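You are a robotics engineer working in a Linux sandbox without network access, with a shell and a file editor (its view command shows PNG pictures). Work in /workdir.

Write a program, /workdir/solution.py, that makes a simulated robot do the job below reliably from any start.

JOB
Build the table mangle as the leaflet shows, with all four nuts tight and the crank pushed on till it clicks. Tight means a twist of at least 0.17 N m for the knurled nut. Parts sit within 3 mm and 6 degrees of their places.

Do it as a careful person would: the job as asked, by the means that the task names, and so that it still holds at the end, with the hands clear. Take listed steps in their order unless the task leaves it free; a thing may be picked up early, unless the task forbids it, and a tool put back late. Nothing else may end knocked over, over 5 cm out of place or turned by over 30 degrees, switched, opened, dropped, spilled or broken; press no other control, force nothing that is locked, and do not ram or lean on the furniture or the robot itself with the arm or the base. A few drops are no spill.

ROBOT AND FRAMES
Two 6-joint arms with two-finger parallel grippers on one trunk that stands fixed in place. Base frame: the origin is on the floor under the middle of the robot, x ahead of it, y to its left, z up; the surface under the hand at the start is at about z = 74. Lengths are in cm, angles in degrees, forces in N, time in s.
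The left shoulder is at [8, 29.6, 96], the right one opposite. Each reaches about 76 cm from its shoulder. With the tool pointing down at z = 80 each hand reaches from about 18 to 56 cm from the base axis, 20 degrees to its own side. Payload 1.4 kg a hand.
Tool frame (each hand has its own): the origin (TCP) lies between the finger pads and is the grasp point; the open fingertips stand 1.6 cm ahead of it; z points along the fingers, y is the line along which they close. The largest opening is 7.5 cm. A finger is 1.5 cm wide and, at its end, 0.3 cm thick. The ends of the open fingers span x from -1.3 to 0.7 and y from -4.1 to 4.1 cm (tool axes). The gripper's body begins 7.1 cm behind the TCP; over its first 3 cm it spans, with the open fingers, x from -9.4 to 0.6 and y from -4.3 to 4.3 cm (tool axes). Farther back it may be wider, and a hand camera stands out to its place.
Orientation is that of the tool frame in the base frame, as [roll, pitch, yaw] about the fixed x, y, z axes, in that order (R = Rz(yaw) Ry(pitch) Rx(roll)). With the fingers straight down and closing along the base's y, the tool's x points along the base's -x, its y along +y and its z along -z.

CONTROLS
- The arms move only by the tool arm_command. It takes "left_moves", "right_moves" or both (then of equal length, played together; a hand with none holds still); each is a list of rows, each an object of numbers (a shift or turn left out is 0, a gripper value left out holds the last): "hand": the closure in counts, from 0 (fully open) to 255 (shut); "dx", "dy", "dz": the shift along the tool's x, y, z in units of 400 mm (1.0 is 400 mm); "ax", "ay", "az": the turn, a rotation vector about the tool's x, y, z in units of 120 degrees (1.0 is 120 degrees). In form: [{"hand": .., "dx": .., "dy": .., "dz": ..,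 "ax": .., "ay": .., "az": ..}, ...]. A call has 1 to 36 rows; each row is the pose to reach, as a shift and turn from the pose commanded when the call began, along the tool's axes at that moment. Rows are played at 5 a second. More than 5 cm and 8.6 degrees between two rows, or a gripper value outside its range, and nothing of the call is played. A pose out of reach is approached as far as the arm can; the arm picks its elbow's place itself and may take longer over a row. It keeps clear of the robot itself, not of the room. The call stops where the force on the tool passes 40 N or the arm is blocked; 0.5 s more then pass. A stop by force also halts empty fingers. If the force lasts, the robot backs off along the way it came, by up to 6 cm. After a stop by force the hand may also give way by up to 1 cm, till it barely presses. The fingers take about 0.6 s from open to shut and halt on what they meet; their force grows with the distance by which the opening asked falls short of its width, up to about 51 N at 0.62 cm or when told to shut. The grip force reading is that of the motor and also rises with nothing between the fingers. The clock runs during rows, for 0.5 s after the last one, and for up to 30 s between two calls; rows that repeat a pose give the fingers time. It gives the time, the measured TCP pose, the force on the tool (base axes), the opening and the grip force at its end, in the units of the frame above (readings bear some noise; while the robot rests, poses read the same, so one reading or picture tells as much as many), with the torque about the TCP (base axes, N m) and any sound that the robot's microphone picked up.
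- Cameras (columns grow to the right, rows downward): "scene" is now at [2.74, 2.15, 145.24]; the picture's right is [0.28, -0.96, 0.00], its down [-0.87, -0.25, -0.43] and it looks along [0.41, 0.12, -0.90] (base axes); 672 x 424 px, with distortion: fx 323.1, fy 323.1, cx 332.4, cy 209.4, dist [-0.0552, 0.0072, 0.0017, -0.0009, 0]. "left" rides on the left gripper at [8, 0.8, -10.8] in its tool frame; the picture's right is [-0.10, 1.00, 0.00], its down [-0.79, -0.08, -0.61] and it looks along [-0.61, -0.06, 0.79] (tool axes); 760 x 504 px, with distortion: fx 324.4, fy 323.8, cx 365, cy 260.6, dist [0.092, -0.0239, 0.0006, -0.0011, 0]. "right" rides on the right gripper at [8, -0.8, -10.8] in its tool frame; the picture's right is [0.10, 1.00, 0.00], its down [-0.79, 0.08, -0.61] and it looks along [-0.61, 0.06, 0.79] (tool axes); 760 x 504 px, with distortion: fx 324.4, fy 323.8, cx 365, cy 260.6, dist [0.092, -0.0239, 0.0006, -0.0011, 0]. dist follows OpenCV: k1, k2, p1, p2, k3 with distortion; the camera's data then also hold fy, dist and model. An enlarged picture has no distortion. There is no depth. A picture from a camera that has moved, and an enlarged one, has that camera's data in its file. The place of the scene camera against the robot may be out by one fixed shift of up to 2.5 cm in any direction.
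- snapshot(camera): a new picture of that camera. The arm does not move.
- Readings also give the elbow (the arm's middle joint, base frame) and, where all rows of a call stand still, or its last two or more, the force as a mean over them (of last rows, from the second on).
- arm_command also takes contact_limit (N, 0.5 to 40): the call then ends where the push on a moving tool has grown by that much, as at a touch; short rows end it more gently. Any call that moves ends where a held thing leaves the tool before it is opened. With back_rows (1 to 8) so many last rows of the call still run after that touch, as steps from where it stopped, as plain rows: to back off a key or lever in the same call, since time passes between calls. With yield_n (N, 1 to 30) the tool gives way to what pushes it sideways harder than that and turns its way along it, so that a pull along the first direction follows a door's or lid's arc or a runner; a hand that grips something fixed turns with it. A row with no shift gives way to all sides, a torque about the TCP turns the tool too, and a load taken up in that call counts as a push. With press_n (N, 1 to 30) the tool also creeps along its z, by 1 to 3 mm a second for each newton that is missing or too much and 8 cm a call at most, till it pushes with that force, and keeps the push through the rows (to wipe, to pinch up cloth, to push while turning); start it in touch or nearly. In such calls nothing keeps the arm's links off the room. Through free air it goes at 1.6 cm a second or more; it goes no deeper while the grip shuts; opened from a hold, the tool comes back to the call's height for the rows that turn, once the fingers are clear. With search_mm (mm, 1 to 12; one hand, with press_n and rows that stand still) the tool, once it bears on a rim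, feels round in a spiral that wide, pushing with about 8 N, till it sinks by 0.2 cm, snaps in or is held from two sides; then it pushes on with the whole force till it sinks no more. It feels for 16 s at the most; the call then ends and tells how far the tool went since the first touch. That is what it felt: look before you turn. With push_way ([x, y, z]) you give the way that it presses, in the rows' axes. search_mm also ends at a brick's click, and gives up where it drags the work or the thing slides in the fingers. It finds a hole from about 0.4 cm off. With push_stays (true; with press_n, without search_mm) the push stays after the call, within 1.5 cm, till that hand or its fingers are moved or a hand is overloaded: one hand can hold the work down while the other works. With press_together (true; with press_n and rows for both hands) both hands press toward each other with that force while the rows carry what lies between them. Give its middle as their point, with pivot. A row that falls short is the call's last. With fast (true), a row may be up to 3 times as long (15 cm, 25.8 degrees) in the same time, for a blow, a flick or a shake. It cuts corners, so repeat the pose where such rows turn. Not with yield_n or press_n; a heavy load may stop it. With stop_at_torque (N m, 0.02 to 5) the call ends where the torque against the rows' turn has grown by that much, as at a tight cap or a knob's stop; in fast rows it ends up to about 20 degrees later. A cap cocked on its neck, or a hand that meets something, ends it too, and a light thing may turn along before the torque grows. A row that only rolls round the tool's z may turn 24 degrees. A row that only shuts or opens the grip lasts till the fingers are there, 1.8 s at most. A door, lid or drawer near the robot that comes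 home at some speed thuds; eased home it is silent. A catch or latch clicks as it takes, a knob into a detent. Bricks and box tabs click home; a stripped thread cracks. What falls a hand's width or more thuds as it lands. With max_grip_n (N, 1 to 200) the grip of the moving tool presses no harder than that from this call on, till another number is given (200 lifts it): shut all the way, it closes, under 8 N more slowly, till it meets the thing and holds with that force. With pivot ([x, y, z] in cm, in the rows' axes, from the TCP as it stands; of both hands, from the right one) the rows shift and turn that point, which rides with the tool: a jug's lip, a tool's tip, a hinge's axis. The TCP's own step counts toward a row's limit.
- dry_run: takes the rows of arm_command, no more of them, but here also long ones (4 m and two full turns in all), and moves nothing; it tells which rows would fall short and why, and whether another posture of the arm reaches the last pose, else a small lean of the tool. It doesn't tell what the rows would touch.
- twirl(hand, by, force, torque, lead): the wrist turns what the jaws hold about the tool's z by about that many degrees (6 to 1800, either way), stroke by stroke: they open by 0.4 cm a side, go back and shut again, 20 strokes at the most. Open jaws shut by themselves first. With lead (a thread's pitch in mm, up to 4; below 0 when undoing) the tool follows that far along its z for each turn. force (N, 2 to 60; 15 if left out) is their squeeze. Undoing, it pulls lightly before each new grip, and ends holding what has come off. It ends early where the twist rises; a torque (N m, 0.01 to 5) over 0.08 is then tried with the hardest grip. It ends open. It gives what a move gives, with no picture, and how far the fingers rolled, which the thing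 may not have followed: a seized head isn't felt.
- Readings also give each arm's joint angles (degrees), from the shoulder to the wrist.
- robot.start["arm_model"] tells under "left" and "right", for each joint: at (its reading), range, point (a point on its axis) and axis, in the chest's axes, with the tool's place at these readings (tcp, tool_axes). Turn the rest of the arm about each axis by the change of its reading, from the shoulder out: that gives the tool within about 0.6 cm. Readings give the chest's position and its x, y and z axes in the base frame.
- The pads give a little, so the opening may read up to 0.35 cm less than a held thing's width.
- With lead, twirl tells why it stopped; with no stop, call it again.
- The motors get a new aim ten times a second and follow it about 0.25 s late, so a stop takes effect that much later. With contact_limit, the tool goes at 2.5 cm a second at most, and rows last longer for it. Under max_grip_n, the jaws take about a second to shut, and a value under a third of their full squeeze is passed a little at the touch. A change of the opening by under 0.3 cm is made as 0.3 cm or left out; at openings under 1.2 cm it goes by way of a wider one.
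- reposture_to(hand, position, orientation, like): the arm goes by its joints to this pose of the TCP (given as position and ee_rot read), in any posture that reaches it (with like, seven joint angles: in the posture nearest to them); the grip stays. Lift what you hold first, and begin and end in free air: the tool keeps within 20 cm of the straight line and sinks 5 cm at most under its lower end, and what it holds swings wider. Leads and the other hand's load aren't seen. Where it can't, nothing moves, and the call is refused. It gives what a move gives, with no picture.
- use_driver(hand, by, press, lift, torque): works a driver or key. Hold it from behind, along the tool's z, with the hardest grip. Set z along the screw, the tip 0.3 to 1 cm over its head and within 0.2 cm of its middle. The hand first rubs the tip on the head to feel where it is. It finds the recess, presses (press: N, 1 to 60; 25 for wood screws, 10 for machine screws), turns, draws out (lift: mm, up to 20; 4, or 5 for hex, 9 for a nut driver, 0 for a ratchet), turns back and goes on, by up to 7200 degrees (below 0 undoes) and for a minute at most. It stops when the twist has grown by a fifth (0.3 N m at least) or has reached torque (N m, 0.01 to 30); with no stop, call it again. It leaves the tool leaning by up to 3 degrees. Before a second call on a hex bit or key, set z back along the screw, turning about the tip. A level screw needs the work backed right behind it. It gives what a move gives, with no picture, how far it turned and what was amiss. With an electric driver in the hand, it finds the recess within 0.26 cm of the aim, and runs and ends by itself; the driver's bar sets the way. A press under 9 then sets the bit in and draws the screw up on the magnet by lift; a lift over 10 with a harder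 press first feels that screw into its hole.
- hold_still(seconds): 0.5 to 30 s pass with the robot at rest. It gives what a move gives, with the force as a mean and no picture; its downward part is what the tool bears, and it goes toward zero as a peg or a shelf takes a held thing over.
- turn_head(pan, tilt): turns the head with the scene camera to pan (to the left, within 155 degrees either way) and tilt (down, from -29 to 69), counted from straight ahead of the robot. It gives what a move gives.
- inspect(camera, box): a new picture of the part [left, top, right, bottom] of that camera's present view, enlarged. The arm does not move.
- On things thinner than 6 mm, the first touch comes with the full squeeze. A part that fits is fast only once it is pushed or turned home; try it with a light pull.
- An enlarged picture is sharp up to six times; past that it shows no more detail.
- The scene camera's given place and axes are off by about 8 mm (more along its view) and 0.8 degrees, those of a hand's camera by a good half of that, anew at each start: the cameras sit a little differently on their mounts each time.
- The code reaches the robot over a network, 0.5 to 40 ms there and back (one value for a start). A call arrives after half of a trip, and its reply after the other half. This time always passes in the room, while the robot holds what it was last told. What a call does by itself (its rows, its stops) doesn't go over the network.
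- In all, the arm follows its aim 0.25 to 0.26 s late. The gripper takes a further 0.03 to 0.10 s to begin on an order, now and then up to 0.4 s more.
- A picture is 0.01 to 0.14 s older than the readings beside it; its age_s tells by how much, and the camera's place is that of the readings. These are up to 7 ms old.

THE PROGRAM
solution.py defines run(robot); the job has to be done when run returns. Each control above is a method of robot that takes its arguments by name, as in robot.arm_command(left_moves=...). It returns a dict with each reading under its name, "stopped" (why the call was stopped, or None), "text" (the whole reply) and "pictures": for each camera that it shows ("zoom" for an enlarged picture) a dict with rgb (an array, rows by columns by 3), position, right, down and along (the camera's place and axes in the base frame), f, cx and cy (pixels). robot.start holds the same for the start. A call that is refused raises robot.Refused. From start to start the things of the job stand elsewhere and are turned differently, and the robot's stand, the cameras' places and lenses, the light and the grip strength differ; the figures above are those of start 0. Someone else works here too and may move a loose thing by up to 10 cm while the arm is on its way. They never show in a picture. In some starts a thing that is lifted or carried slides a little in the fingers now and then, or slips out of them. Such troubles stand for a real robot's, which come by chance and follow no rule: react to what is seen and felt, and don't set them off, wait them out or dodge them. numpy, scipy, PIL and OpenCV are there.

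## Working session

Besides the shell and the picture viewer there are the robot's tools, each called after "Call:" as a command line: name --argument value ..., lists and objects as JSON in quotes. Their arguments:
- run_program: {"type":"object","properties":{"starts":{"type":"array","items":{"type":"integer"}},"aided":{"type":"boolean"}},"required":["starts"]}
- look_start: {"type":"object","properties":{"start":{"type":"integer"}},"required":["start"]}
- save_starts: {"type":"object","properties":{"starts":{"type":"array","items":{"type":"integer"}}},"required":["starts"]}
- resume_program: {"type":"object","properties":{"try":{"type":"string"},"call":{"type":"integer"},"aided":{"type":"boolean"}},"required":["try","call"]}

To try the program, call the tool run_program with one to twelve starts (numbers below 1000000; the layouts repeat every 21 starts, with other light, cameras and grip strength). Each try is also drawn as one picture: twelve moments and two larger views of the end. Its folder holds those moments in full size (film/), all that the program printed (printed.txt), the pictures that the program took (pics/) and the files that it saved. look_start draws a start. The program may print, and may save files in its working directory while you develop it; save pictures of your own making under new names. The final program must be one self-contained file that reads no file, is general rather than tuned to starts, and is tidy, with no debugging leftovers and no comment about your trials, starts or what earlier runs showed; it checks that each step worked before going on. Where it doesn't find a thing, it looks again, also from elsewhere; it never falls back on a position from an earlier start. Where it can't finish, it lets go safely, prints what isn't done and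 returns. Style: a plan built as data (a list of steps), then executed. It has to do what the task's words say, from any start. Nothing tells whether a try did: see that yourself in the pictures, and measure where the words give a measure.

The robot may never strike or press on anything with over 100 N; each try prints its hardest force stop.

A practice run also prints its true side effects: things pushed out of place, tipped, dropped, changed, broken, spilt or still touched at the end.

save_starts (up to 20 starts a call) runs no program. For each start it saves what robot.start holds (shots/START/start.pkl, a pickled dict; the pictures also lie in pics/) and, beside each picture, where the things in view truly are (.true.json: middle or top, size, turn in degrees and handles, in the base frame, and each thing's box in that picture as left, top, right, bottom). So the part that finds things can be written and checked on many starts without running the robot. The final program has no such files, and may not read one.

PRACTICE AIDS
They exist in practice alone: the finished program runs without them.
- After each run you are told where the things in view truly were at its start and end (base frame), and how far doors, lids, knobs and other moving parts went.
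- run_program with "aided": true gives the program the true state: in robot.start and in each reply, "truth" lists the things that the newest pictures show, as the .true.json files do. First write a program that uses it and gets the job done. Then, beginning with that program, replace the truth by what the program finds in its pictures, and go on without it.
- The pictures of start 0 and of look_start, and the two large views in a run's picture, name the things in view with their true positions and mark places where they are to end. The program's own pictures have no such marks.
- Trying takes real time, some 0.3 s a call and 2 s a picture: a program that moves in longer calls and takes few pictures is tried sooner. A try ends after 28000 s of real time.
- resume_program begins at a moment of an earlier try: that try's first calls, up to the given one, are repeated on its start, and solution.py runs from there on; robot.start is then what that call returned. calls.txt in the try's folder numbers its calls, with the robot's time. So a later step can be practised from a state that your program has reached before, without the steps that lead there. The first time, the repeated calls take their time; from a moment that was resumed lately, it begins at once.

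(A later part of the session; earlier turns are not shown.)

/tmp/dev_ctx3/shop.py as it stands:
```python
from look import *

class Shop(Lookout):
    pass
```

```bash
cd /workdir/dev; wc -l *.py | tail -40; cat job.py
```

```text
    10 q12.py
    32 q13.py
    24 q14.py
    13 q2.py
     8 q3.py
    28 q4.py
    14 q5.py
    33 q6.py
     6 q7.py
    26 q8.py
     9 q9.py
    20 s1.py
     9 s2.py
    22 s3.py
    17 s4.py
    24 s5.py
    10 s6.py
   281 see.py
   311 shop.py
   109 space.py
    15 t1.py
     6 t2.py
    21 t3.py
    17 t4.py
    12 t5.py
     8 t6.py
    15 t7.py
    12 v1.py
    48 v10.py
    26 v11.py
     7 v12.py
    10 v2.py
    15 v3.py
    22 v4.py
    21 v5.py
    19 v6.py
    22 v7.py
    11 v8.py
     5 v9.py
  4758 total
from move import *
from contextlib import suppress

# ---------------------------------------------------------------- the plan

class Step:
    """Something to do with a part: its place in the frame, the way that it comes from, and how far out along it it enters.

    A part is let go at one of its release lengths, with the fingers opened by spare, in any of its free turns.
    It goes in straight, unless it has a path of shifts and tilts."""

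    def __init__(self, action, kind, place, entry, way=UP, releases=(0.,), spare=1., path=(), turns=(np.eye(4),),
                 leeway=(0.6, 0.5, 5.)):
        self.action, self.kind, self.place, self.entry, self.way = action, kind, place, entry, np.array(way, float)
        self.releases, self.spare, self.path, self.turns, self.leeway = releases, spare, path, turns, leeway

    def home(self, place):
        """The part's right place, in the turn that is nearest to some pose."""
        if len(self.turns) > 1:
            return self.place @ turn_x(heading(place[1:3, 1]))
        return self.kind.nearest(self.place, place)

    def misfit(self, place):
        """How far a pose stands out along the way in, lies beside it, and is tilted."""
        home = self.home(place)
        shifts = apply(place, self.kind.shape.corners) - apply(home, self.kind.shape.corners)
        return (shifts @ self.way).max(), np.linalg.norm(np.cross(shifts.mean(0), self.way)), gap(place, home)[1]


ENDS = (CHEEK, -CHEEK)
STUDS = [(x, y) for x in ENDS for y in (STUD, -STUD)]
DRIVE_AXIS, TOP_AXIS, NUT_SEAT, THREAD = 8.2, 13.15, 20.12, 0.6
CRANK_PLACE, HUB_END = shift(15.1, 0, DRIVE_AXIS), (2.92, 0, 0)
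# The pan goes between its ribs with one corner first, then with one side, then whole.
PAN_CORNER = shift(10, -2.75, BASE_TOP)
ROCKING = [PAN_CORNER @ shift(x, y, z) @ turn_y(pitch) @ turn_x(roll) @ inv(PAN_CORNER) for x, y, z, pitch, roll in
           [(-0.45, 0.4, 0.85, 4, 8), (-0.45, 0.4, -0.2, 4, 8), (0.35, 0.4, -0.2, 2.5, 8), (0.5, 0.4, -0.1, 0, 8),
            (0.3, -0.7, -0.1, 0, 8), (0.3, -0.7, -0.15, 0, 0), (0.1, 0, -0.3, 0, 0)]]
PLAN = [Step('set_up', FRAME, np.eye(4), 0.),
        Step('fit', PAN, shift(z=BASE_TOP), 0.5, path=ROCKING),
        *[Step('fit', WOOD, shift(x, 0, SLOT_FLOOR), 10.65, releases=(7., 7.7, 8.4, 9.1)) for x in ENDS],
        Step('fit', DRIVE_ROLLER, shift(z=DRIVE_AXIS), 8.85),
        Step('fit', TOP_ROLLER, shift(z=TOP_AXIS), 3.9),
        *[Step('fit', BRASS, shift(x, 0, 13.5), 2.75, releases=(0.8, 1.4)) for x in ENDS],
        *[Step('fit', SPRING, shift(x, 0, 16.5), 1.2, spare=0.8, leeway=(0.7, 0.6, 10.)) for x in ENDS],
        Step('fit', RAIL, shift(z=SPACER_TOP), 2.1),
        *[step for x, y in STUDS for step in (Step('fit', NUT, shift(x, y, NUT_SEAT + THREAD), 0.7, releases=(0.1,), leeway=(0.55, 0.3, 8.)),
                                              Step('tighten', NUT, shift(x, y, NUT_SEAT), THREAD, spare=1.1))],
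        *[Step('fit', BOARD, shift(0, y, BRACKET_TOP), 1.5, releases=(0., 0.7), spare=0.7) for y in (BOARD_PEG, -BOARD_PEG)],
        Step('fit', CRANK, CRANK_PLACE, 2.1, way=(1, 0, 0), releases=(0.5,), turns=ABOUT_X, leeway=(1.7, 0.5, 8.)),
        Step('click', CRANK, CRANK_PLACE, 2.1, way=(1, 0, 0), turns=ABOUT_X)]
PRESSED = (WOOD, BRASS, DRIVE_ROLLER, TOP_ROLLER, RAIL, BOARD)
HOVER, BRINK, PECK, POKE_RUN_UP = 1.2, 0.35, 0.14, 4.
PECKS = [[(0, 0)], [(0, 0), (-1, 0), (1, 0)], [(0, -1), (0, 1), (-2, 0), (2, 0)], [(-1, -1), (1, 1), (-1, 1), (1, -1)],
         [(-3, 0), (3, 0), (0, -2), (0, 2)]]
PITCH, LEAST_STROKE, LONGEST_STROKE = 0.1, 60., 112.5
RUNNING_GRIP, SEATING_TWIST, TIGHT_TWIST, LEAST_TWIST = 25., 0.18, 0.36, 0.28


# ---------------------------------------------------------------- fitting the parts

class Fitter(Mover):
    """Fits parts into the frame."""

    def gauge(self, arm, first):
        """Measures the frame and the held part in the same pictures."""
        thing = arm.held
        thing.T = arm.T @ arm.in_hand
        views = [self.pictured(arm, thing, 2.5)] + ([arm.look()] if thing.kind.small else [])
        if not any(self.see_held(arm, views, slide) for slide in (0.12, 0.5, 1.2)[first:]):
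            raise Trouble(f'the {thing.kind.name} is not to be made out in the fingers')
        side = self.side_view(thing)
        if self.see_frame(views, 0.4 if first else 0.12, side, arm) < 0.25:
            raise Astray('the frame is not where it was')
        if first and side and not thing.kind.small:
            self.see_held(arm, views + side, 0.4)
            self.see_frame(views, 0.12, side, arm)

    def on_way(self, arm, step, place, length):
        """The pose of the tool with its part some length out from its place."""
        return self.frame.T @ shift(*step.way * length) @ place @ inv(arm.in_hand)

    def length_out(self, arm, step, place):
        return step.way @ (inv(self.frame.T) @ arm.T @ arm.in_hand - place)[:3, 3]

    def approach(self, arm, step, place):
        """Carries the held part to where its way in begins, far enough out for the errors of the map."""
        lengths = step.entry + HOVER + np.arange(0, 6.1, 0.75)
        q, room = arm.joints(np.array([self.on_way(arm, step, place, length) for length in lengths]))
        clear = arm.free(q, self.relief(), arm.opening, 1.2, apply(arm.in_hand, step.kind.skin), shy=False)
        self.go(arm, self.on_way(arm, step, place, lengths[np.argmax(clear | (np.r_[room[1:], 0] < 4))]))

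    def align(self, arm, step, place, release):
        """Brings the held part to the brink of its way in, till the pictures ask for no more change."""
        length, first = max(step.entry + HOVER, self.length_out(arm, step, place)), None
        for _ in range(6):
            before = self.on_way(arm, step, place, length)
            if first:
                self.set_frame(first[0])
                arm.in_hand = first[1]
            self.gauge(arm, not first)
            distance, angle = gap(before @ arm.in_hand, self.on_way(arm, step, place, length) @ arm.in_hand)
            change = distance + math.radians(angle) * step.kind.shape.radius
            trace('align', step.kind.name, length, change, untwist(inv(self.frame.T @ place) @ arm.held.T) * UNITS, 'sag', arm.sag * UNITS)  #DEV
            if not first:
                self.check_room(arm, step, place, release)
            elif change < 0.15:
                break
            if change > 0.6:
                arm.reach(self.on_way(arm, step, place, length), 0.5)
            if not first and length < step.entry + HOVER + 1.6:
                first = self.frame.T, arm.in_hand
            length = step.entry + (BRINK if first else HOVER)
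            arm.reach(self.on_way(arm, step, place, length), 0.3 if first else 0.8)

    def lower(self, arm, step, place, release):
        """Takes the held part along its way to where it is let go. Returns whether it got there."""
        if step.path:
            arm.move([self.frame.T @ motion @ place @ inv(twist(arm.sag) @ arm.in_hand) for motion in step.path], 0.25)
            trace('rocked', untwist(inv(self.frame.T @ place) @ arm.T @ arm.in_hand) * UNITS, np.array(arm['wrist_force']))  #DEV
            return self.length_out(arm, step, place) < 0.3
        length, end = step.entry + BRINK, release - 0.12
        while length > end:
            length = max(end, length - (0.9 if length > step.entry - 1 or length < 2 else 2.))
            arm.feel(self.on_way(arm, step, place, length), 0.2 if length > step.entry - 1 else 0.4, 22.)
            trace('lower', length, untwist(inv(self.frame.T @ place) @ arm.T @ arm.in_hand) * UNITS, np.array(arm['wrist_force']))  #DEV
            if self.length_out(arm, step, place) > length + 0.25 and not self.is_in(arm, step, place, release):
                return False
        return True

    def is_in(self, arm, step, place, release):
        """Whether the held part is at the end of its way, as far as the arm's readings tell."""
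        return self.length_out(arm, step, place) < release + min(0.5, (step.entry - release) / 2)

    def check_room(self, arm, step, place, release):
        """Raises Trouble if the hand would meet the frame on the way in, as the part lies in the fingers."""
        motions = [shift(*step.way * length) for length in np.arange(release, step.entry + 1, 0.7)] + list(step.path)
        room = min(FRAME.shape.distance(apply(motion @ place @ inv(arm.in_hand), hand(arm.opening)[2])).min() for motion in motions)
        trace('room', room)  #DEV
        if room < 0:
            raise Trouble(f'the {step.kind.name} lies badly in the fingers')

    def insert(self, arm, step, place, release):
        """Puts the held part in; where it catches, draws it back and tries a little to one side."""
        self.approach(arm, step, place)
        for pecks in PECKS:
            self.check_grip(arm)
            self.align(arm, step, place, release)
            sideways = unit(np.cross(step.way, (arm.held.centre - (arm.T @ arm.mount)[:3, 3]) @ self.frame.T[:3, :3]))
            for a, b in pecks:
                aim = shift(*PECK * (a * np.cross(sideways, step.way) + b * sideways)) @ place
                if a or b:
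                    arm.reach(self.on_way(arm, step, aim, step.entry + BRINK), 0.3)
                if self.lower(arm, step, aim, release):
                    with suppress(Trouble):
                        self.gauge(arm, False)
                    trace('in?', untwist(inv(self.frame.T @ place) @ arm.T @ arm.in_hand) * UNITS)  #DEV
                    if self.is_in(arm, step, place, release):
                        return
                arm.reach(self.on_way(arm, step, aim, step.entry + HOVER), 0.6)
        raise Trouble(f'the {step.kind.name} does not go in')

    def see_fitted(self, arm, thing, step):
        """Measures where a part has come to sit. Returns the score of the fit and the pose in the frame's coordinates."""
        views = [arm.look()] + ([self.pictured(arm, thing, 2.)] if thing.kind.small else [])
        side = self.side_view(thing)
        if self.see_frame(views, 0.3, side, arm, thing) < 0.25:
            raise Astray('the frame is not where it was')
        starts = [self.frame.T @ shift(*step.way * length) @ step.home(thing.place) @ turn
                  for length in np.arange(-THREAD * (thing.kind is NUT), step.entry + 0.5, 0.3) for turn in step.turns]
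        hold = stiffness(0.2, (2. if len(step.turns) == 1 else 10., 2., 2.))
        score, T, _ = best_fit(views + side, thing.shape, starts, hold, 0.1 if len(step.turns) == 1 else 0.3, self.cover(thing), 4, 0.04)
        trace('fitted', thing.kind.name, score, untwist(inv(self.frame.T @ step.home(inv(self.frame.T) @ T)) @ T) * UNITS, view=views[-1], items=[(thing.shape, T)])  #DEV
        return score, inv(self.frame.T) @ T

    def assign(self, thing, place):
        thing.place, thing.T = place, self.frame.T @ place

    def look_at(self, thing):
        """Brings a hand's camera to where it has a good view of a fitted part. Returns the arm."""
        return self.visit(apply(thing.T, thing.kind.skin[::1 + len(thing.kind.skin) // 20]), 16, 26) or self.left

    def verify(self, arm, thing, step):
        """Checks that a part sits in its place, and presses it down if it has stuck on its way there.

        Otherwise the part counts as loose again, and Trouble is raised."""
        for attempt in range(3):
            arm = arm if arm and not attempt else self.look_at(thing)
            score, place = self.see_fitted(arm, thing, step)
            trace('verify', score, step.misfit(place))  #DEV
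            if score > 0.4 and np.less(step.misfit(place), step.leeway).all():
                self.assign(thing, place if thing.kind is CRANK else step.home(place))
                return
            if attempt == 1 and score > 0.4 and thing.kind in PRESSED:
                self.assign(thing, place)
                top = np.r_[apply(place, thing.shape.centre)[:2], apply(place, thing.shape.corners)[:, 2].max()]
                with suppress(NoGrip):
                    self.poke(top, -step.way, 7.)
        thing.place, thing.T = None, self.frame.T @ place
        if score < 0.4:
            self.lose(thing, arm)
        raise Trouble(f'the {thing.kind.name} does not sit in its place')

    def poke_for(self, spot, way, n=12000):
        """The cost, the arm and the tool's pose that suit best to press on a spot with the shut fingertips.

        The spot, the way of the push and the pose are given in the frame's coordinates."""
        F, relief, options = self.frame.T, self.relief(), []
        pointing = unit(way + 0.7 * self.rng.normal(size=(n, 3)))
        poses = fingertip_poses(np.array(spot), pointing[pointing @ way > 0.35], self.rng)
        for arm in self.arms:
            T = poses[arm.joints(F @ poses)[1] > 6][:500]
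            q, room = arm.joints(np.array([F @ shift(*-way * length) @ T for length in np.linspace(0.8, POKE_RUN_UP, 3)]))
            ok = (room.min(0) > 4) & arm.free(q, relief, 0, 0.3, shy=False).all(0)
            give = np.abs(arm.strain(F @ T[ok], F[:3, :3] @ way * 25)).max(-1, initial=0)
            cost = give / 5 + 0.2 * np.maximum(0, 6 + give - room[:, ok].min(0)) + 2 * (1 - T[ok, :3, 2] @ way)
            options += [(c, arm, U) for c, U in zip(cost, T[ok])]
        return min(options, key=lambda o: o[0], default=(np.inf, None, None))

    def poke(self, spot, way, most):
        """Presses on a spot of the assembly harder and harder, till something clicks or the fingertips slide off."""
        cost, arm, T = self.poke_for(spot, way)
        if arm is None:
            raise NoGrip('no hand gets to where it has to press')
        trace('poke', arm.side, cost, T[:3, 2], T[:3, 0])  #DEV
        self.go(arm, self.frame.T @ shift(*-way * POKE_RUN_UP) @ T, 0.)
        self.see_frame([arm.look()], 0.5)
        arm.reach(self.frame.T @ shift(*-way) @ T)
        direction, idle, force = self.frame.T[:3, :3] @ way, np.array(arm['wrist_force']), 0.
        arm.feel(self.frame.T @ T)
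        for _ in range(25):
            off, felt = (inv(self.frame.T) @ arm.T - T)[:3, 3], (idle - arm['wrist_force']) @ direction
            trace('poked', force, felt, off, gap(self.frame.T @ T, arm.T)[1], arm.clicked)  #DEV
            if arm.clicked or force > most or off @ way > 2. or np.linalg.norm(np.cross(off, way)) > 1.2:
                break
            force = min(force, 1.25 * max(0., felt)) + 3
            if arm.push(self.frame.T @ shift(*way * (off @ way + 0.12)) @ T, force * direction):
                break
        arm.push(arm.T, 0 * UP)
        arm.move(self.frame.T @ shift(*-way * POKE_RUN_UP) @ T, 1.)
        arm.settle()

    def set_up(self, step):
        """Puts the frame within reach, and lets its x point to the end at which the crank is better fitted."""
        self.place_frame()
        roller, crank = (next(s for s in PLAN if s.kind is kind) for kind in (DRIVE_ROLLER, CRANK))
        rollers, poses, costs = self.find(DRIVE_ROLLER), self.frame.T @ HALF_TURN, []
        for T in poses:
            self.set_frame(T)
            relief = self.relief(*self.of_kind(*PARTS[1:]))
            cost = [self.poke_for(apply(CRANK_PLACE, HUB_END), -crank.way)[0], 20., 20.]
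            with suppress(NoGrip):
                cost[1] = self.legs_for(rollers, list(self.stations(roller, relief)))[3]
            with suppress(NoGrip):
                cost[2] = cheapest(list(self.stations(crank, relief)))[0].costs.min()
            swing = apply(T @ CRANK_PLACE @ np.array(ABOUT_X), CRANK.skin)
            costs.append(np.minimum(cost, 20).sum() + 20 * (not relief.clear(swing, 0.5, 0).all()))
            trace('crank end', level(T), np.array(cost), costs[-1])  #DEV
        self.set_frame(poses[np.argmin(costs)])

    def click(self, step):
        """Presses the crank home."""
        crank = self.fitted_before(step)
        if not self.left.clicked:
            self.poke(apply(crank.place, HUB_END), -step.way, 30.)
        self.verify(None, crank, PLAN[PLAN.index(step) - 1])
        if not self.left.clicked:
            raise Trouble('the crank does not click')

    def stations(self, step, relief):
        """The poses at which the part of a step may be let go, each with its release length."""
        stations, F = {}, self.frame.T
        for k, release in enumerate(step.releases):
            motions = [shift(*step.way * length) for length in np.linspace(0, step.entry + HOVER - release, 4)]
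            motions += [raised(motion, 0.8) for motion in step.path]
            if step.action == 'tighten':
                motions += [shift(z=length) @ step.place @ turn_z(-angle) @ inv(step.place)
                            for length in (0, step.entry) for angle in np.linspace(0, LEAST_STROKE, 3)]
            for turn in step.turns:
                T = F @ shift(*step.way * release) @ step.place @ turn
                stations[Station(step.kind, T, self.arms, relief, F @ motions @ inv(F), step.spare, False, k)] = release
        return stations

    def find(self, kind):
        """The loose things of some kind; what is missing is looked for first."""
        self.take_stock([kind])
        loose = [t for t in self.of_kind(kind) if t.place is None]
        if not loose:
            self.seen[:] = False
            raise Trouble(f'no {kind.name} is to be seen')
        return [t for t in loose if self.in_frame(t)] or loose

    def fit(self, step):
        """Fetches a part, puts it in its place, lets go and checks how it sits."""
        arm, thing = None, self.fitted(step)
        if thing is None:
            things = self.find(step.kind)
            stations = self.stations(step, self.relief(*things))
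            arm, station, T = self.fetch(things, list(stations))
            thing, place = arm.held, shift(*-step.way * stations[station]) @ inv(self.frame.T) @ T
            self.left.clicked = self.right.clicked = False
            self.insert(arm, step, place, stations[station])
            arm.open(arm.width + step.spare)
            arm.held = None
            self.assign(thing, place)
            arm.withdraw(raised(arm.aim, 3))
        self.verify(arm, thing, step)

    def fitted(self, step):
        """The part that has been put in the place of a step, or None."""
        placed = [t for t in self.of_kind(step.kind) if t.place is not None]
        return next((t for t in placed if np.linalg.norm((t.place - step.place)[:2, 3]) < 2.5), None)

    def fitted_before(self, step):
        """The part that the step before has fitted; that step is done again if the part has come loose."""
        if self.fitted(step) is None:
            self.fit(PLAN[PLAN.index(step) - 1])
        return self.fitted(step)

    def stroke_angles(self, arm, step, place, relief):
        """The angles about its stud through which a nut can be turned in one stroke."""
        angles = np.arange(-LONGEST_STROKE, LONGEST_STROKE + 1, 7.5)
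        q, room = arm.joints(np.array([[self.on_way(arm, step, place @ turn_z(-a), length) for a in angles] for length in (0, step.entry)]))
        ok = ((room > 4) & arm.free(q, relief, arm.width + step.spare, shy=False)).all(0)
        ok |= (angles >= 0) & (angles <= LEAST_STROKE)
        stretch = np.cumsum(~ok)
        angles = angles[ok & (stretch == stretch[len(angles) // 2])]
        return angles[np.abs(angles - np.median(angles) - 1) <= LONGEST_STROKE / 2 + 3.7]

    def see_nut(self, arm, nut, step, length, careful=False):
        """Measures how far a nut on its stud stands over its seat."""
        views = [self.pictured(arm, nut, 3.5)]
        side = self.side_view(nut) if careful else []
        self.see_frame(views + [arm.look()] if careful else views, 0.3 if careful else 0.1, side, arm)
        views += side
        starts = [self.frame.T @ shift(z=length + dz) @ step.place for dz in np.arange(-0.6, 0.61, 0.2)]
        score, T, _ = best_fit(views, nut.shape, starts, stiffness((0.005, 0.005, 0.3), 0.2), 0.07, self.cover(nut), 3, 0.035)
        length = (inv(self.frame.T @ step.place) @ T)[2, 3]
        trace('nut', score, length, view=views[0], items=[(nut.shape, T)])  #DEV
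        if score < 0.4:
            arm.withdraw(raised(arm.aim, 3))
            self.verify(None, nut, PLAN[PLAN.index(step) - 1])
            raise Trouble('the nut is not to be made out on its stud')
        self.assign(nut, shift(z=max(length, 0)) @ step.place)
        return length

    def try_twist(self, arm, poses):
        """Turns a nut by small steps with the hardest grip till it resists as a tight one. Returns the greatest twist."""
        arm.close(200)
        twists = []
        for T in between(poses[0], poses[4], 1., 2.5):
            arm.move([T] * 2)
            twists.append(arm['torque'][2])
            if twists[-1] > TIGHT_TWIST or len(twists) > 3 and max(twists) < SEATING_TWIST:
                break
        trace('twists', np.array(twists))  #DEV
        return np.mean(sorted(twists)[-2:])

    def tighten(self, step):
        """Runs a nut down its stud stroke by stroke, and turns it tight."""
        nut = self.fitted_before(step)
        relief = self.relief(nut)
        station, k, turn, g = cheapest(list(self.stations(step, relief)))
        arm, place = self.arms[k], step.place @ NUT.turns[turn]
        arm.in_hand, arm.width = inv(NUT.grips[g]), NUT.widths[g]
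        angles, opening = self.stroke_angles(arm, step, place, relief), arm.width + step.spare
        self.go(arm, self.on_way(arm, step, place, step.entry + HOVER + 0.6), opening)
        length = self.see_nut(arm, nut, step, (nut.place - step.place)[2, 3], True)
        arm.reach(self.on_way(arm, step, place, length))
        arm.sweep_through([self.on_way(arm, step, place @ turn_z(-a), length) for a in angles[angles <= 0][::-1]])
        seated, advance = False, PITCH * np.ptp(angles) / 360
        for count in range(int(2 * THREAD / advance)):
            if count % 5 == 0 or seated:
                length = self.see_nut(arm, nut, step, length)
            poses = [self.on_way(arm, step, place @ turn_z(-a), max(0, length) - 0.04) for a in angles]
            if gap(arm.aim, poses[0])[0] > 0.08:
                arm.move(poses[0])
            if (seated or length < -0.12) and self.try_twist(arm, poses) > LEAST_TWIST and length < 0.22:
                arm.move(arm.T)
                arm.open(opening)
                arm.withdraw(raised(arm.aim, 3))
                return
            now = int(np.argmin([gap(T, arm.aim)[1] for T in poses]))
            seated = arm.sweep_through(poses[now:], 255, max_grip_n=RUNNING_GRIP, stop_at_torque=SEATING_TWIST)
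            trace('stroke', length, untwist(inv(poses[-1]) @ arm.T) * UNITS, np.array(arm['wrist_force']), arm['torque'][2], arm['width'])  #DEV
            now = int(np.argmin([gap(T, arm.aim)[1] for T in poses]))
            arm.sweep_through(poses[now::-1], closure_for(opening))
            length -= advance
        raise Trouble('the nut does not come tight')

    def recover(self, trouble):
        """Gets the hands clear and empty after a trouble."""
        for arm in self.arms:
            if arm.held:
                with suppress(Trouble):
                    self.check_grip(arm)
            arm.back_off(self.relief())
            if arm.held:
                arm.shunned.append(arm.destination)
                self.put_down(arm)
        if isinstance(trouble, Astray):
            self.refind_frame()
            self.follow_frame(self.look_at(self.frame), 1.5)

    def persist(self, action, *arguments, tries=10):
        """Does something, and begins it again after each trouble."""
        last = None
        for _ in range(tries):
            try:
                if last:
                    self.recover(last)
                return action(*arguments)
            except (Trouble, self.robot.Refused, ValueError) as trouble:
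                trace('TROUBLE', trouble if isinstance(trouble, Trouble) else traceback.format_exc())  #DEV
                last = trouble
        raise Trouble(last)

    def prepare(self):
        """Maps the table, and learns the errors of the arms and their cameras."""
        self.persist(self.map_table, tries=3)
        for arm, count in zip(self.arms, (9, 7)):
            arm.find_mount()
            self.persist(self.calibrate, arm, count, tries=3)
            self.persist(self.park, arm)
        self.persist(self.survey)
        self.persist(self.sweep, PARTS)

    def clear_hands(self):
        """Lets go of everything safely, and takes the hands away from the work."""
        with suppress(Trouble):
            self.persist(self.recover, None, tries=3)
        for arm in self.arms:
            with suppress(Trouble):
                self.persist(self.park, arm, 60, tries=3)


def run(robot):
    fitter, steps = Fitter(robot), list(PLAN)
    try:
        fitter.prepare()
        while steps:
            fitter.persist(getattr(fitter, steps[0].action), steps[0])
            steps.pop(0)
    except Trouble as trouble:
        print(f'Gave up: {trouble}. Not done: ' + ', '.join(f'{step.action} ({step.kind.name})' for step in steps) + '.')
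    else:
        print('The mangle is built.')
    fitter.clear_hands()
```

```bash
cd /workdir/dev; cat move.py
```

```text
from shop import *

# ---------------------------------------------------------------- moving things over the table

GYRATION, FRAME_FRICTION, RUN_UP = 13., 24., 6.
FINGERTIP = np.array([0.25, 0, 1.47])
STRIDES = 2 * np.exp(1j * np.radians(np.arange(0, 360, 15)))
LANE = Shape([box(-16.5, 16.5, -10.5, 10.5, 0, 8)])
FOOTPRINT = np.vstack([line_of(a, b, 1.6)[1:] for loop in [rounded(14.95, 7.43, 2)[::3]] for a, b in zip(loop, np.roll(loop, 1, 0))] +
                      [[(x, y) for x in (-13.3, -11.7, 11.7, 13.3) for y in (-9.4, 9.4)]]) @ (1, 1j)
HOLDS = np.array([x + 1j * y for x in (CHEEK, -CHEEK) for y in (2.4, -2.4, BOARD_PEG, -BOARD_PEG)])
HOLD_OF_GRIP = np.abs((FRAME.grips[:, :2, 3] @ (1, 1j))[:, None] - HOLDS).argmin(1)
CROSS = [(0, 0), (1, 0), (-1, 0), (0, 1), (0, -1)]
PLAYS = {RAIL: (0.06, 0.06, 0.04), BOARD: (0.06, 0.06, 0.04), DRIVE_ROLLER: (0.4, 0.06, 0.06), TOP_ROLLER: (0.4, 0.06, 0.06)}
MOVABLE = {RAIL: 1.5, PAN: 2.5, BOARD: 3., CRANK: 4., WOOD: 1., BRASS: 1., SPRING: 1., NUT: 1.}


def dragged(middle, facing, hold, step):
    """The frame after a short drag by one of its points. Places and directions on the table are complex numbers."""
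    lever = facing * hold
    turn = np.exp(1j * (step * lever.conj()).imag / (GYRATION ** 2 + np.abs(lever) ** 2))
    return middle + step + lever * (1 - turn), facing * turn


def drag_force(lever, step):
    """The force that makes the frame follow such a drag."""
    spin_rate = (step * lever.conj()).imag / (GYRATION ** 2 + np.abs(lever) ** 2)
    slide = step - 1j * spin_rate * lever
    return FRAME_FRICTION * slide / np.hypot(np.abs(slide), GYRATION * spin_rate)


def frame_pose(middle, facing):
    return on_table([middle.real, middle.imag, np.angle(facing, deg=True)])


def discomfort(middle, facing):
    """How badly a place of the frame suits the work of the left arm on it."""
    out = middle - foot('left')[:2] @ (1, 1j)
    studs = np.abs(out[..., None] + facing[..., None] * HOLDS[[0, 1, 4, 5]])
    skew = np.abs((facing * out.conj()).real) / np.abs(out)
    return ((np.maximum(0, studs - 40) / 6) ** 2 + (np.maximum(0, 26 - studs) / 3) ** 2).sum(-1) + (np.maximum(0, np.abs(out) - 37) / 3) ** 2 + (skew / 0.45) ** 2


@lru_cache(None)
def frame_grip_table(side):
    """For each hold, distance and heading of the frame, the grips that an arm can take, as bits."""
    distance, angle = np.meshgrid(np.arange(90.), np.radians(np.arange(0, 360, 5)), indexing='ij')
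    F = np.tile(np.eye(4), distance.shape + (1, 1))
    F[..., :3, :3], F[..., 0, 3], F[..., 1:3, 3] = spin(2, angle), foot(side)[0] + distance, (foot(side)[1], TABLE)
    table = np.zeros((len(HOLDS),) + distance.shape, np.int64)
    for g, hold in enumerate(HOLD_OF_GRIP):
        table[hold] |= (solve_joints(side, F @ FRAME.grips[g])[1] > 9) << np.sum(HOLD_OF_GRIP[:g] == hold)
    return table


def frame_grips_at(middle, facing, hold):
    """The grips, as bits, that the arms can take on a hold of the frame."""
    bits = 0
    for side in SIDES:
        out = middle - foot(side)[:2] @ (1, 1j)
        angle = np.round(np.angle(facing / out, deg=True) / 5).astype(int) % 72
        bits = bits << 30 | frame_grip_table(side)[hold, np.minimum(89, np.round(np.abs(out)).astype(int)), angle]
    return bits


def fingertip_poses(points, directions, rng):
    """Tool poses with the shut fingertips at some points and along some directions, rolled at random."""
    z = unit(directions)
    x = unit(np.cross(z, rng.normal(size=z.shape)))
    T = np.tile(np.eye(4), (len(z), 1, 1))
    T[:, :3, :3] = np.stack([x, np.cross(z, x), z], -1)
    T[:, :3, 3] = points - T[:, :3, :3] @ FINGERTIP
    return T


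class Drag:
    """A straight pull on a hold of the frame, with the places that the frame passes."""

    def __init__(self, middle, facing, hold, way, count):
        self.hold, self.way, self.step, self.places = hold, way, STRIDES[way], [(middle, facing)]
        for _ in range(count):
            self.places.append(dragged(*self.places[-1], HOLDS[hold], self.step))
        self.poses = np.array([frame_pose(*place) for place in self.places])


class Mover(Shop):
    """Drags the frame, and whatever else is out of reach, to where the hands can work."""

    def side_view(self, *things):
        """Pictures (one or none) of the frame and some things from the scene camera, its pose fitted to the frame."""
        frame = self.frame
        view = self.scene_view(np.vstack([apply(t.T, t.shape.corners) for t in (frame, *things)]), 1.5, 0.)
        score, known = 0., self.frame_in_scene
        if np.less(gap(known, frame.T), (1.5, 3)).all():
            score, T, _ = best_fit([view], frame.shape, [known], stiffness(0.5, 0.6), 0.1, self.cover(frame), fine=0.05)
        if score < 0.45:
            starts = [on_table(level(frame.T)) @ shift(a, b) for a in (-0.7, 0, 0.7) for b in (-0.7, 0, 0.7)]
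            score, T, _ = best_fit([view], frame.shape, starts, stiffness(0.8, 1.), 0.3, self.cover(frame), 3, 0.05)
        trace('side', score, untwist(inv(frame.T) @ T) * UNITS)  #DEV
        if score < 0.3:
            return []
        self.frame_in_scene, view.T = T, frame.T @ inv(T) @ view.T
        return [view]

    def see_frame(self, views, spread, side=(), arm=None, without=None):
        """Brings the frame's pose up to date as a hand's camera sees it. Returns how well the pictures bear it out.

        The large parts on the frame count as well, and so do the arm's fingers and their load, which a side view shows."""
        frame, bundle, centre = self.frame, Bundle(), shift(*self.frame.shape.centre)
        hold = stiffness((spread, spread, 0.1 + spread / 3), (0.2 + spread, 0.2 + spread, 0.2 + 2 * spread), centre)
        anchor = shift(*frame.centre[:2], TABLE) @ turn_z(level(frame.T)[2]) if spread > 0.2 else frame.T
        body = bundle.add(0, anchor, hold, frame.shape, self.cover(frame))
        bundle.places[body] = frame.T
        for thing in self.things:
            if thing.place is not None and thing.kind in PLAYS and thing is not without:
                bundle.add(body, thing.place, stiffness(PLAYS[thing.kind], 0.25), thing.shape, self.cover(thing))
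        for view in views:
            bundle.carry(view, 0)
        for view in side:
            bundle.carry(view, bundle.add(body, np.eye(4), stiffness(0.15, 0.3, centre)))
        if arm:
            things = [(t.shape, t.T, 0.05) for t in self.things if t.place is not None or t in (frame, arm.held)]
            fingers_body = bundle.add(0, views[0].tool, stiffness(0.08, 0.3), hand(arm.opening)[0], things, side)
            if arm.held:
                slide = 0.06 if arm.held.kind is SPRING else 0.25
                held = bundle.add(fingers_body, between_pads(arm.in_hand, arm.grip), self.hold_of(arm, slide, 20 * slide), arm.held.shape, self.cover(arm.held))
                bundle.places[held] = arm.in_hand
        bundle.watch(160)
        first, fits = bundle.places, []
        starts = [anchor @ shift(a * spread, b * spread) for a, b in CROSS] if spread > 0.2 else [frame.T]
        for start in starts:
            bundle.arrange(first[:body] + [start] + first[body + 1:])
            bundle.fit(np.geomspace(max(0.2, 1.5 * spread), 0.12, 3))
            fits.append((bundle.merit(0.04), bundle.places))
        bundle.arrange(max(fits, key=lambda f: f[0])[1])
        bundle.watch(500)
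        bundle.fit((0.1, 0.07))
        T = bundle.pose(body)
        score = bundle.share(0.04, [sight for sight in bundle.sights if (sight[0] == body or bundle.ties[sight[0]][0] == body) != (sight[2] in side)])
        trace('frame', score, untwist(inv(frame.T) @ T) * UNITS, 'merits', np.array([f[0] for f in fits]), view=views[0], items=[(s[1], bundle.pose(s[0])) for s in bundle.sights if s[2] is views[0]])  #DEV
        for view in side: trace('sided', view=view, items=[(s[1], bundle.pose(s[0])) for s in bundle.sights if s[2] is view])  #DEV
        if score > 0.25:
            self.set_frame(T)
            if arm and arm.held:
                arm.held.T = bundle.pose(held)
                arm.in_hand = inv(views[0].tool) @ arm.held.T
        return score

    def chart(self, things, margin):
        """For each cell of the table, as bits, which of some things lie within a margin; the last bit is for all else."""
        cells = np.stack(np.meshgrid(*map(np.arange, CELLS), indexing='ij'), -1) * CELL + CORNER
        fixed = [(t.shape, t.T) for t in self.things if t not in things and t is not self.frame]
        chart = ((Relief(fixed).under(cells, margin) > TABLE + 0.1) | (inset(self.outline, cells) < margin - 1)) << len(things)
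        for bit, thing in enumerate(things):
            heights = np.zeros(CELLS, np.float32)
            stamp(heights, thing.shape, thing.T)
            chart |= (cv2.dilate(heights, disc(margin / CELL)) > 0) << bit
        return chart

    def frame_ways(self, banned, fixed, thrift):
        """The best series of drags for the frame, and the things that lie in its way.

        Some first drags are banned, some things are fixed, and a gain of less than thrift is not worth a drag."""
        things = [t for t in self.of_kind(*MOVABLE) if t not in fixed]
        prices, hard, soft = [MOVABLE[t.kind] for t in things], self.chart(things, 0.3), self.chart(things, 1.4)

        def met(chart, middle, facing):
            points = middle[..., None] + facing[..., None] * FOOTPRINT
            return np.bitwise_or.reduce(chart[cell_of(np.stack([points.real, points.imag], -1))], -1)

        def price(bits):
            return sum(p * (bits >> bit & 1) for bit, p in enumerate(prices))

        middle, facing = (self.frame.T[:2, [3, 0]].T @ (1, 1j))[:, None]
        hold = np.arange(len(HOLDS))[:, None]
        best, close = (discomfort(middle, facing)[0] - thrift, [], 0), met(soft, middle, facing) & ~(1 << len(things))
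        costs, struck, ways = np.zeros(1), np.zeros(1, int), [[]]
        for depth in range(6):
            m, f, cost, bits = (a[:, None, None] + np.zeros((len(HOLDS), len(STRIDES)), a.dtype) for a in (middle, facing, costs, struck))
            grips, layers = frame_grips_at(m, f, hold), []
            cost += 0.5 + 0.1 * (np.abs(HOLDS.imag) < 5)[:, None]
            for k in banned * (depth == 0):
                cost[0][k] = np.inf
            for _ in range(11):
                m, f = dragged(m, f, HOLDS[hold], STRIDES)
                grips = grips & frame_grips_at(m, f, hold)
                pushing = np.maximum(0, -(STRIDES / (f * HOLDS[hold].real)).real * CHEEK / 2)
                live = np.nonzero((grips > 0) & np.isfinite(cost))
                touched, near = met(hard, m[live], f[live]), met(soft, m[live], f[live])
                bits, cost, before = bits.copy(), np.full(cost.shape, np.inf), cost[live]
                bits[live] |= touched | near & ~close
                cost[live] = np.where(touched >> len(things), np.inf, before + 0.04 + 0.15 * pushing[live] + 0.6 * (near >> len(things)) + 0.2 * (near & close > 0))
                layers.append((m, f, cost, bits))
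            m, f, cost, bits = map(np.array, zip(*layers))
            live = np.nonzero(np.isfinite(cost))
            m, f, cost, bits = m[live], f[live], cost[live], bits[live]
            total = cost + price(bits) + discomfort(m, f)
            cells = np.c_[m.real / 3, m.imag / 3, np.angle(f) * 6].round()[np.argsort(total)]
            chosen = np.argsort(total)[np.sort(np.unique(cells, axis=0, return_index=True)[1])[:300]]
            if not len(chosen):
                break
            ways = [ways[b] + [(middle[b], facing[b], h, d, n + 1)] for n, b, h, d in np.transpose(live)[chosen]]
            middle, facing, costs, struck = m[chosen], f[chosen], cost[chosen], bits[chosen]
            best = min(best, (total[chosen[0]], ways[0], struck[0]), key=lambda b: b[0])
        trace('ways', best[0], len(best[1]))  #DEV
        return [Drag(*drag) for drag in best[1]], [t for bit, t in enumerate(things) if best[2] >> bit & 1]

    def grip_for(self, drag):
        """The arm and the number of the grip that suit a drag best, or None."""
        options, around, whole = [], self.relief(self.frame), self.relief()
        for arm in self.arms:
            for g in np.nonzero(HOLD_OF_GRIP == drag.hold)[0]:
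                tools, opening = drag.poses @ FRAME.grips[g], FRAME.widths[g] + FRAME.spare
                q, room = arm.joints(np.concatenate([tools[[0, -1]] @ shift(z=-RUN_UP), tools]))
                if room.min() > 3 and not arm.shuns(tools[0]) and arm.free(q[0], whole, opening, shy=False):
                    if arm.free(q, around, opening, 0.4, shy=False).all():
                        options.append((FRAME.costs[g] + 0.3 * max(0, 15 - room.min()), arm, g))
        return min(options, key=lambda o: o[0])[1:] if options else None

    def drag_frame(self, drag, arm, g):
        """Grips the frame and pulls it along."""
        frame, grip, width = self.frame, FRAME.grips[g], FRAME.widths[g]
        arm.shunned.append(frame.T @ grip)
        self.go(arm, frame.T @ grip @ shift(z=-RUN_UP), width + FRAME.spare)
        self.follow_frame(arm, 0.8)
        arm.reach(frame.T @ grip @ shift(z=-3))
        self.follow_frame(arm, 0.2)
        arrived = arm.feel(frame.T @ grip)
        if arrived:
            arm.close(200)
        trace('frame grip', arm.side, g, arm['width'], untwist(inv(frame.T @ grip) @ arm.T) * UNITS, np.array(arm['wrist_force']))  #DEV
        if arrived and abs(arm['width'] + 0.1 - width) < 0.5:
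            arm.shunned.pop()
            start, held, share = frame.T @ inv(drag.poses[0]), inv(frame.T) @ arm.T, 0.85
            for (_, facing), T in zip(drag.places, start @ drag.poses):
                force = share * drag_force(facing * HOLDS[drag.hold], drag.step)
                stopped = arm.push(T @ held, np.array([force.real, force.imag, 0]))
                trace('drag', force.real, force.imag, np.array(arm['wrist_force']), np.array(arm['torque']), arm['width'], (arm.T - T @ held)[:3, 3], rvec(arm.T @ inv(T @ held)) * 57.3, *frame_truth(self, T))  #DEV
                share = np.clip(share + 0.06 * ((T @ held - arm.T)[:2, 3] @ (1, 1j) / drag.step).real, 0.5, 1.2)
                if stopped or gap(arm.T, T @ held)[0] > 3 or arm['width'] < width - 0.7:
                    break
            for _ in range(2):
                arm.push(arm.T, 0 * UP)
            self.set_frame(on_table(level(arm.T @ inv(held))))
        else:
            arm.commanded = arm.measured
        arm.open(width + FRAME.spare)
        arm.withdraw(arm.aim @ shift(z=-RUN_UP))
        arm.settle()
        self.follow_frame(arm, 1.5)
        trace('dragged', level(frame.T) - level(drag.poses[-1]), *frame_truth(self, frame.T))  #DEV

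    def follow_frame(self, arm, spread):
        if self.see_frame([arm.look()], spread) < 0.3:
            raise Astray('the frame is not where it was')
        self.set_frame(on_table(level(self.frame.T)) if spread > 1 else self.frame.T)

    def nudge_ways(self, thing):
        """Free straight slides of a thing, those first after which it is best to be gripped."""
        around, points, ways = self.relief(thing), apply(thing.T, thing.kind.skin), []
        for direction in section(circle(1, n=18), 2, 0):
            for length in range(1, 15):
                moved = points + length * direction
                if (around.under(moved, min(1.2, 0.2 * length)) > moved[:, 2] + 0.3).any() or inset(self.outline, moved).min() < min(0, length - 6):
                    break
                if length in (4, 8, 14):
                    cost = self.taking_cost(thing, shift(*length * direction) @ thing.T, around)
                    distance = min(np.linalg.norm((moved.mean(0) - foot(side))[:2]) for side in SIDES)
                    ways.append((min(cost, 9.) + abs(distance - 38) / 4, length * direction))
        return [way for _, way in sorted(ways, key=lambda w: w[0])]

    def hook_for(self, thing, slide, n=60000):
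        """The cost, the arm and the tool's pose with which the shut fingertips best slide a thing some way."""
        u, options, direction = self.rng.uniform, [], unit(slide)
        alone, around, whole = Relief([(thing.shape, thing.T)]), self.relief(thing), self.relief()
        across, rim = np.cross(UP, direction), apply(thing.T, thing.kind.skin)
        tips = rim[self.rng.integers(len(rim), size=n)] - direction * u(0.5, 4.5, (n, 1))
        tips[:, 2] = around.under(tips, 0.6) + u(0.35, 1.4, n)
        tips = tips[tips[:, 2] > alone.under(tips, 0.4)]
        for arm in self.arms:
            n, outward = len(tips), np.radians(heading(thing.centre - foot(arm.side)))
            lean = np.radians(u(0, 68, n))
            swing = outward + u(-1, 1, n) * np.interp(lean, (0.4, 0.9), (np.pi, 0.4))
            T = fingertip_poses(tips, np.c_[np.sin(lean) * np.cos(swing), np.sin(lean) * np.sin(swing), -np.cos(lean)], self.rng)
            T = T[arm.joints(T)[1] > 2][:2500]
            q, room = arm.joints(np.array([T, raised(T, 3), *(shift(*slide * share) @ T for share in (0.5, 1.2))]))
            ok = np.nonzero(room.min(0) > 1.8)[0]
            ok = ok[arm.free(q[0, ok], whole, 0, 0.15, shy=False)]
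            ok = ok[arm.free(q[2:, ok], around, 0, 0.1, shy=False).all(0)]
            points = apply(shift(*2 * direction) @ T[ok], hand(0)[1])
            bite = (alone.under(points, 0.1) - points[..., 2]).clip(0) * (hand(0)[1][:, 2] > -2)
            offset = np.abs(((points - rim.mean(0)) @ across * bite).sum(1)) / (bite.sum(1) + 1e-9)
            cost = (5 * offset / thing.shape.radius + 0.5 / (bite.max(1, initial=0) + 1e-9) + 2 * (1 + T[ok, 2, 2]) +
                    0.1 * np.maximum(0, 10 - room[:, ok].min(0)))
            options += [(c, arm, U) for c, U in zip(cost, T[ok]) if c < 8]
        return min(options, key=lambda o: o[0], default=(np.inf, None, None))

    def nudge(self, thing):
        """Slides a thing that cannot be gripped to a better place with the shut fingertips."""
        options = []
        for rank, slide in enumerate(self.nudge_ways(thing)):
            cost, arm, T = self.hook_for(thing, slide)
            options += [(cost + 0.2 * rank, arm, T, slide)] if arm else []
            if len(options) == 4:
                break
        if not options:
            self.lose(thing)
            raise NoGrip(f'the {thing.kind.name} is out of reach')
        cost, arm, T, slide = min(options, key=lambda o: o[0])
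        trace('nudge', thing.kind.name, cost, arm.side, slide, T[:3, 3] - thing.centre, T[:3, 2])  #DEV
        hook = inv(thing.T) @ T
        self.go(arm, raised(T, 3), 0.)
        self.confirm(arm, thing)
        T = pose(T, apply(thing.T, hook[:3, 3]))
        T = next(U for U in (shift(*unit(slide) * k) @ T for k in np.arange(0, 3, 0.1)) if arm.joints(raised(U, 2))[1] > 1)
        arm.sag = np.zeros(6)
        arm.reach(raised(T, 1.5))
        if arm.feel(T):
            arm.feel(shift(*slide * 1.15) @ raised(T, 0.1 - min(0.7, apply(T, FINGERTIP)[2] - self.ground(T[:3, 3])[2] - 0.35)), limit=25.)
        trace('nudged', (arm.T - T)[:3, 3], np.array(arm['wrist_force']))  #DEV
        thing.T = shift(*(arm.T - T)[:2, 3] * 0.85) @ thing.T
        arm.withdraw(raised(arm.T, 5))
        self.lose(thing, arm)

    def taking_cost(self, thing, T, relief):
        """What the best grip on a thing would cost if it lay at some pose."""
        station = Station(thing.kind, T, self.arms, relief)
        for k in range(len(self.arms)):
            station.check(k)
        return station.taking().min()

    def fetch(self, things, goals):
        """Like bring, but a thing that no hand can take is nudged."""
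        try:
            return self.bring(things, goals)
        except NoGrip:
            stuck = [t for t in things if t in self.things and not np.isfinite(self.taking_cost(t, t.T, self.relief(t)))]
            if stuck:
                self.nudge(stuck[self.rng.integers(len(stuck))])
            raise

    def clear_away(self, thing, keep_off):
        """Sets a thing down somewhere off some shapes."""
        relief = self.relief(thing)
        stops = [Station(thing.kind, T, self.arms, relief, cost=c) for c, T in self.free_poses(thing, keep_off)]
        if not stops:
            raise NoGrip(f'there is no room to set the {thing.kind.name} aside')
        arm, _, T = self.fetch([thing], stops)
        self.put(arm, T)

    def place_frame(self):
        """Clears the way and drags the frame till it stands where the arms can work on it."""
        banned, fixed, count, thrift = [], [], len(self.things), 0.3
        for _ in range(40):
            if len(self.things) < count:
                self.take_stock(PARTS)
            count = len(self.things)
            drags, things = self.frame_ways(banned, fixed, thrift)
            trace('way', [(int(d.hold), int(np.angle(d.step, deg=True)), 2 * len(d.poses) - 2) for d in drags], [t.kind.name for t in things])  #DEV
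            if not drags:
                return
            drag, choice = drags[0], self.grip_for(drags[0])
            if things:
                thing = min(things, key=lambda t: t.shape.radius)
                try:
                    self.clear_away(thing, [(LANE, T) for drag in drags for T in drag.poses[::-2]])
                except NoGrip:
                    fixed.append(thing)
            elif choice:
                self.drag_frame(drag, *choice)
                banned, thrift = [], thrift + 0.15
            else:
                banned.append((drag.hold, drag.way if sum(hold == drag.hold for hold, _ in banned) < 2 else slice(None)))
```

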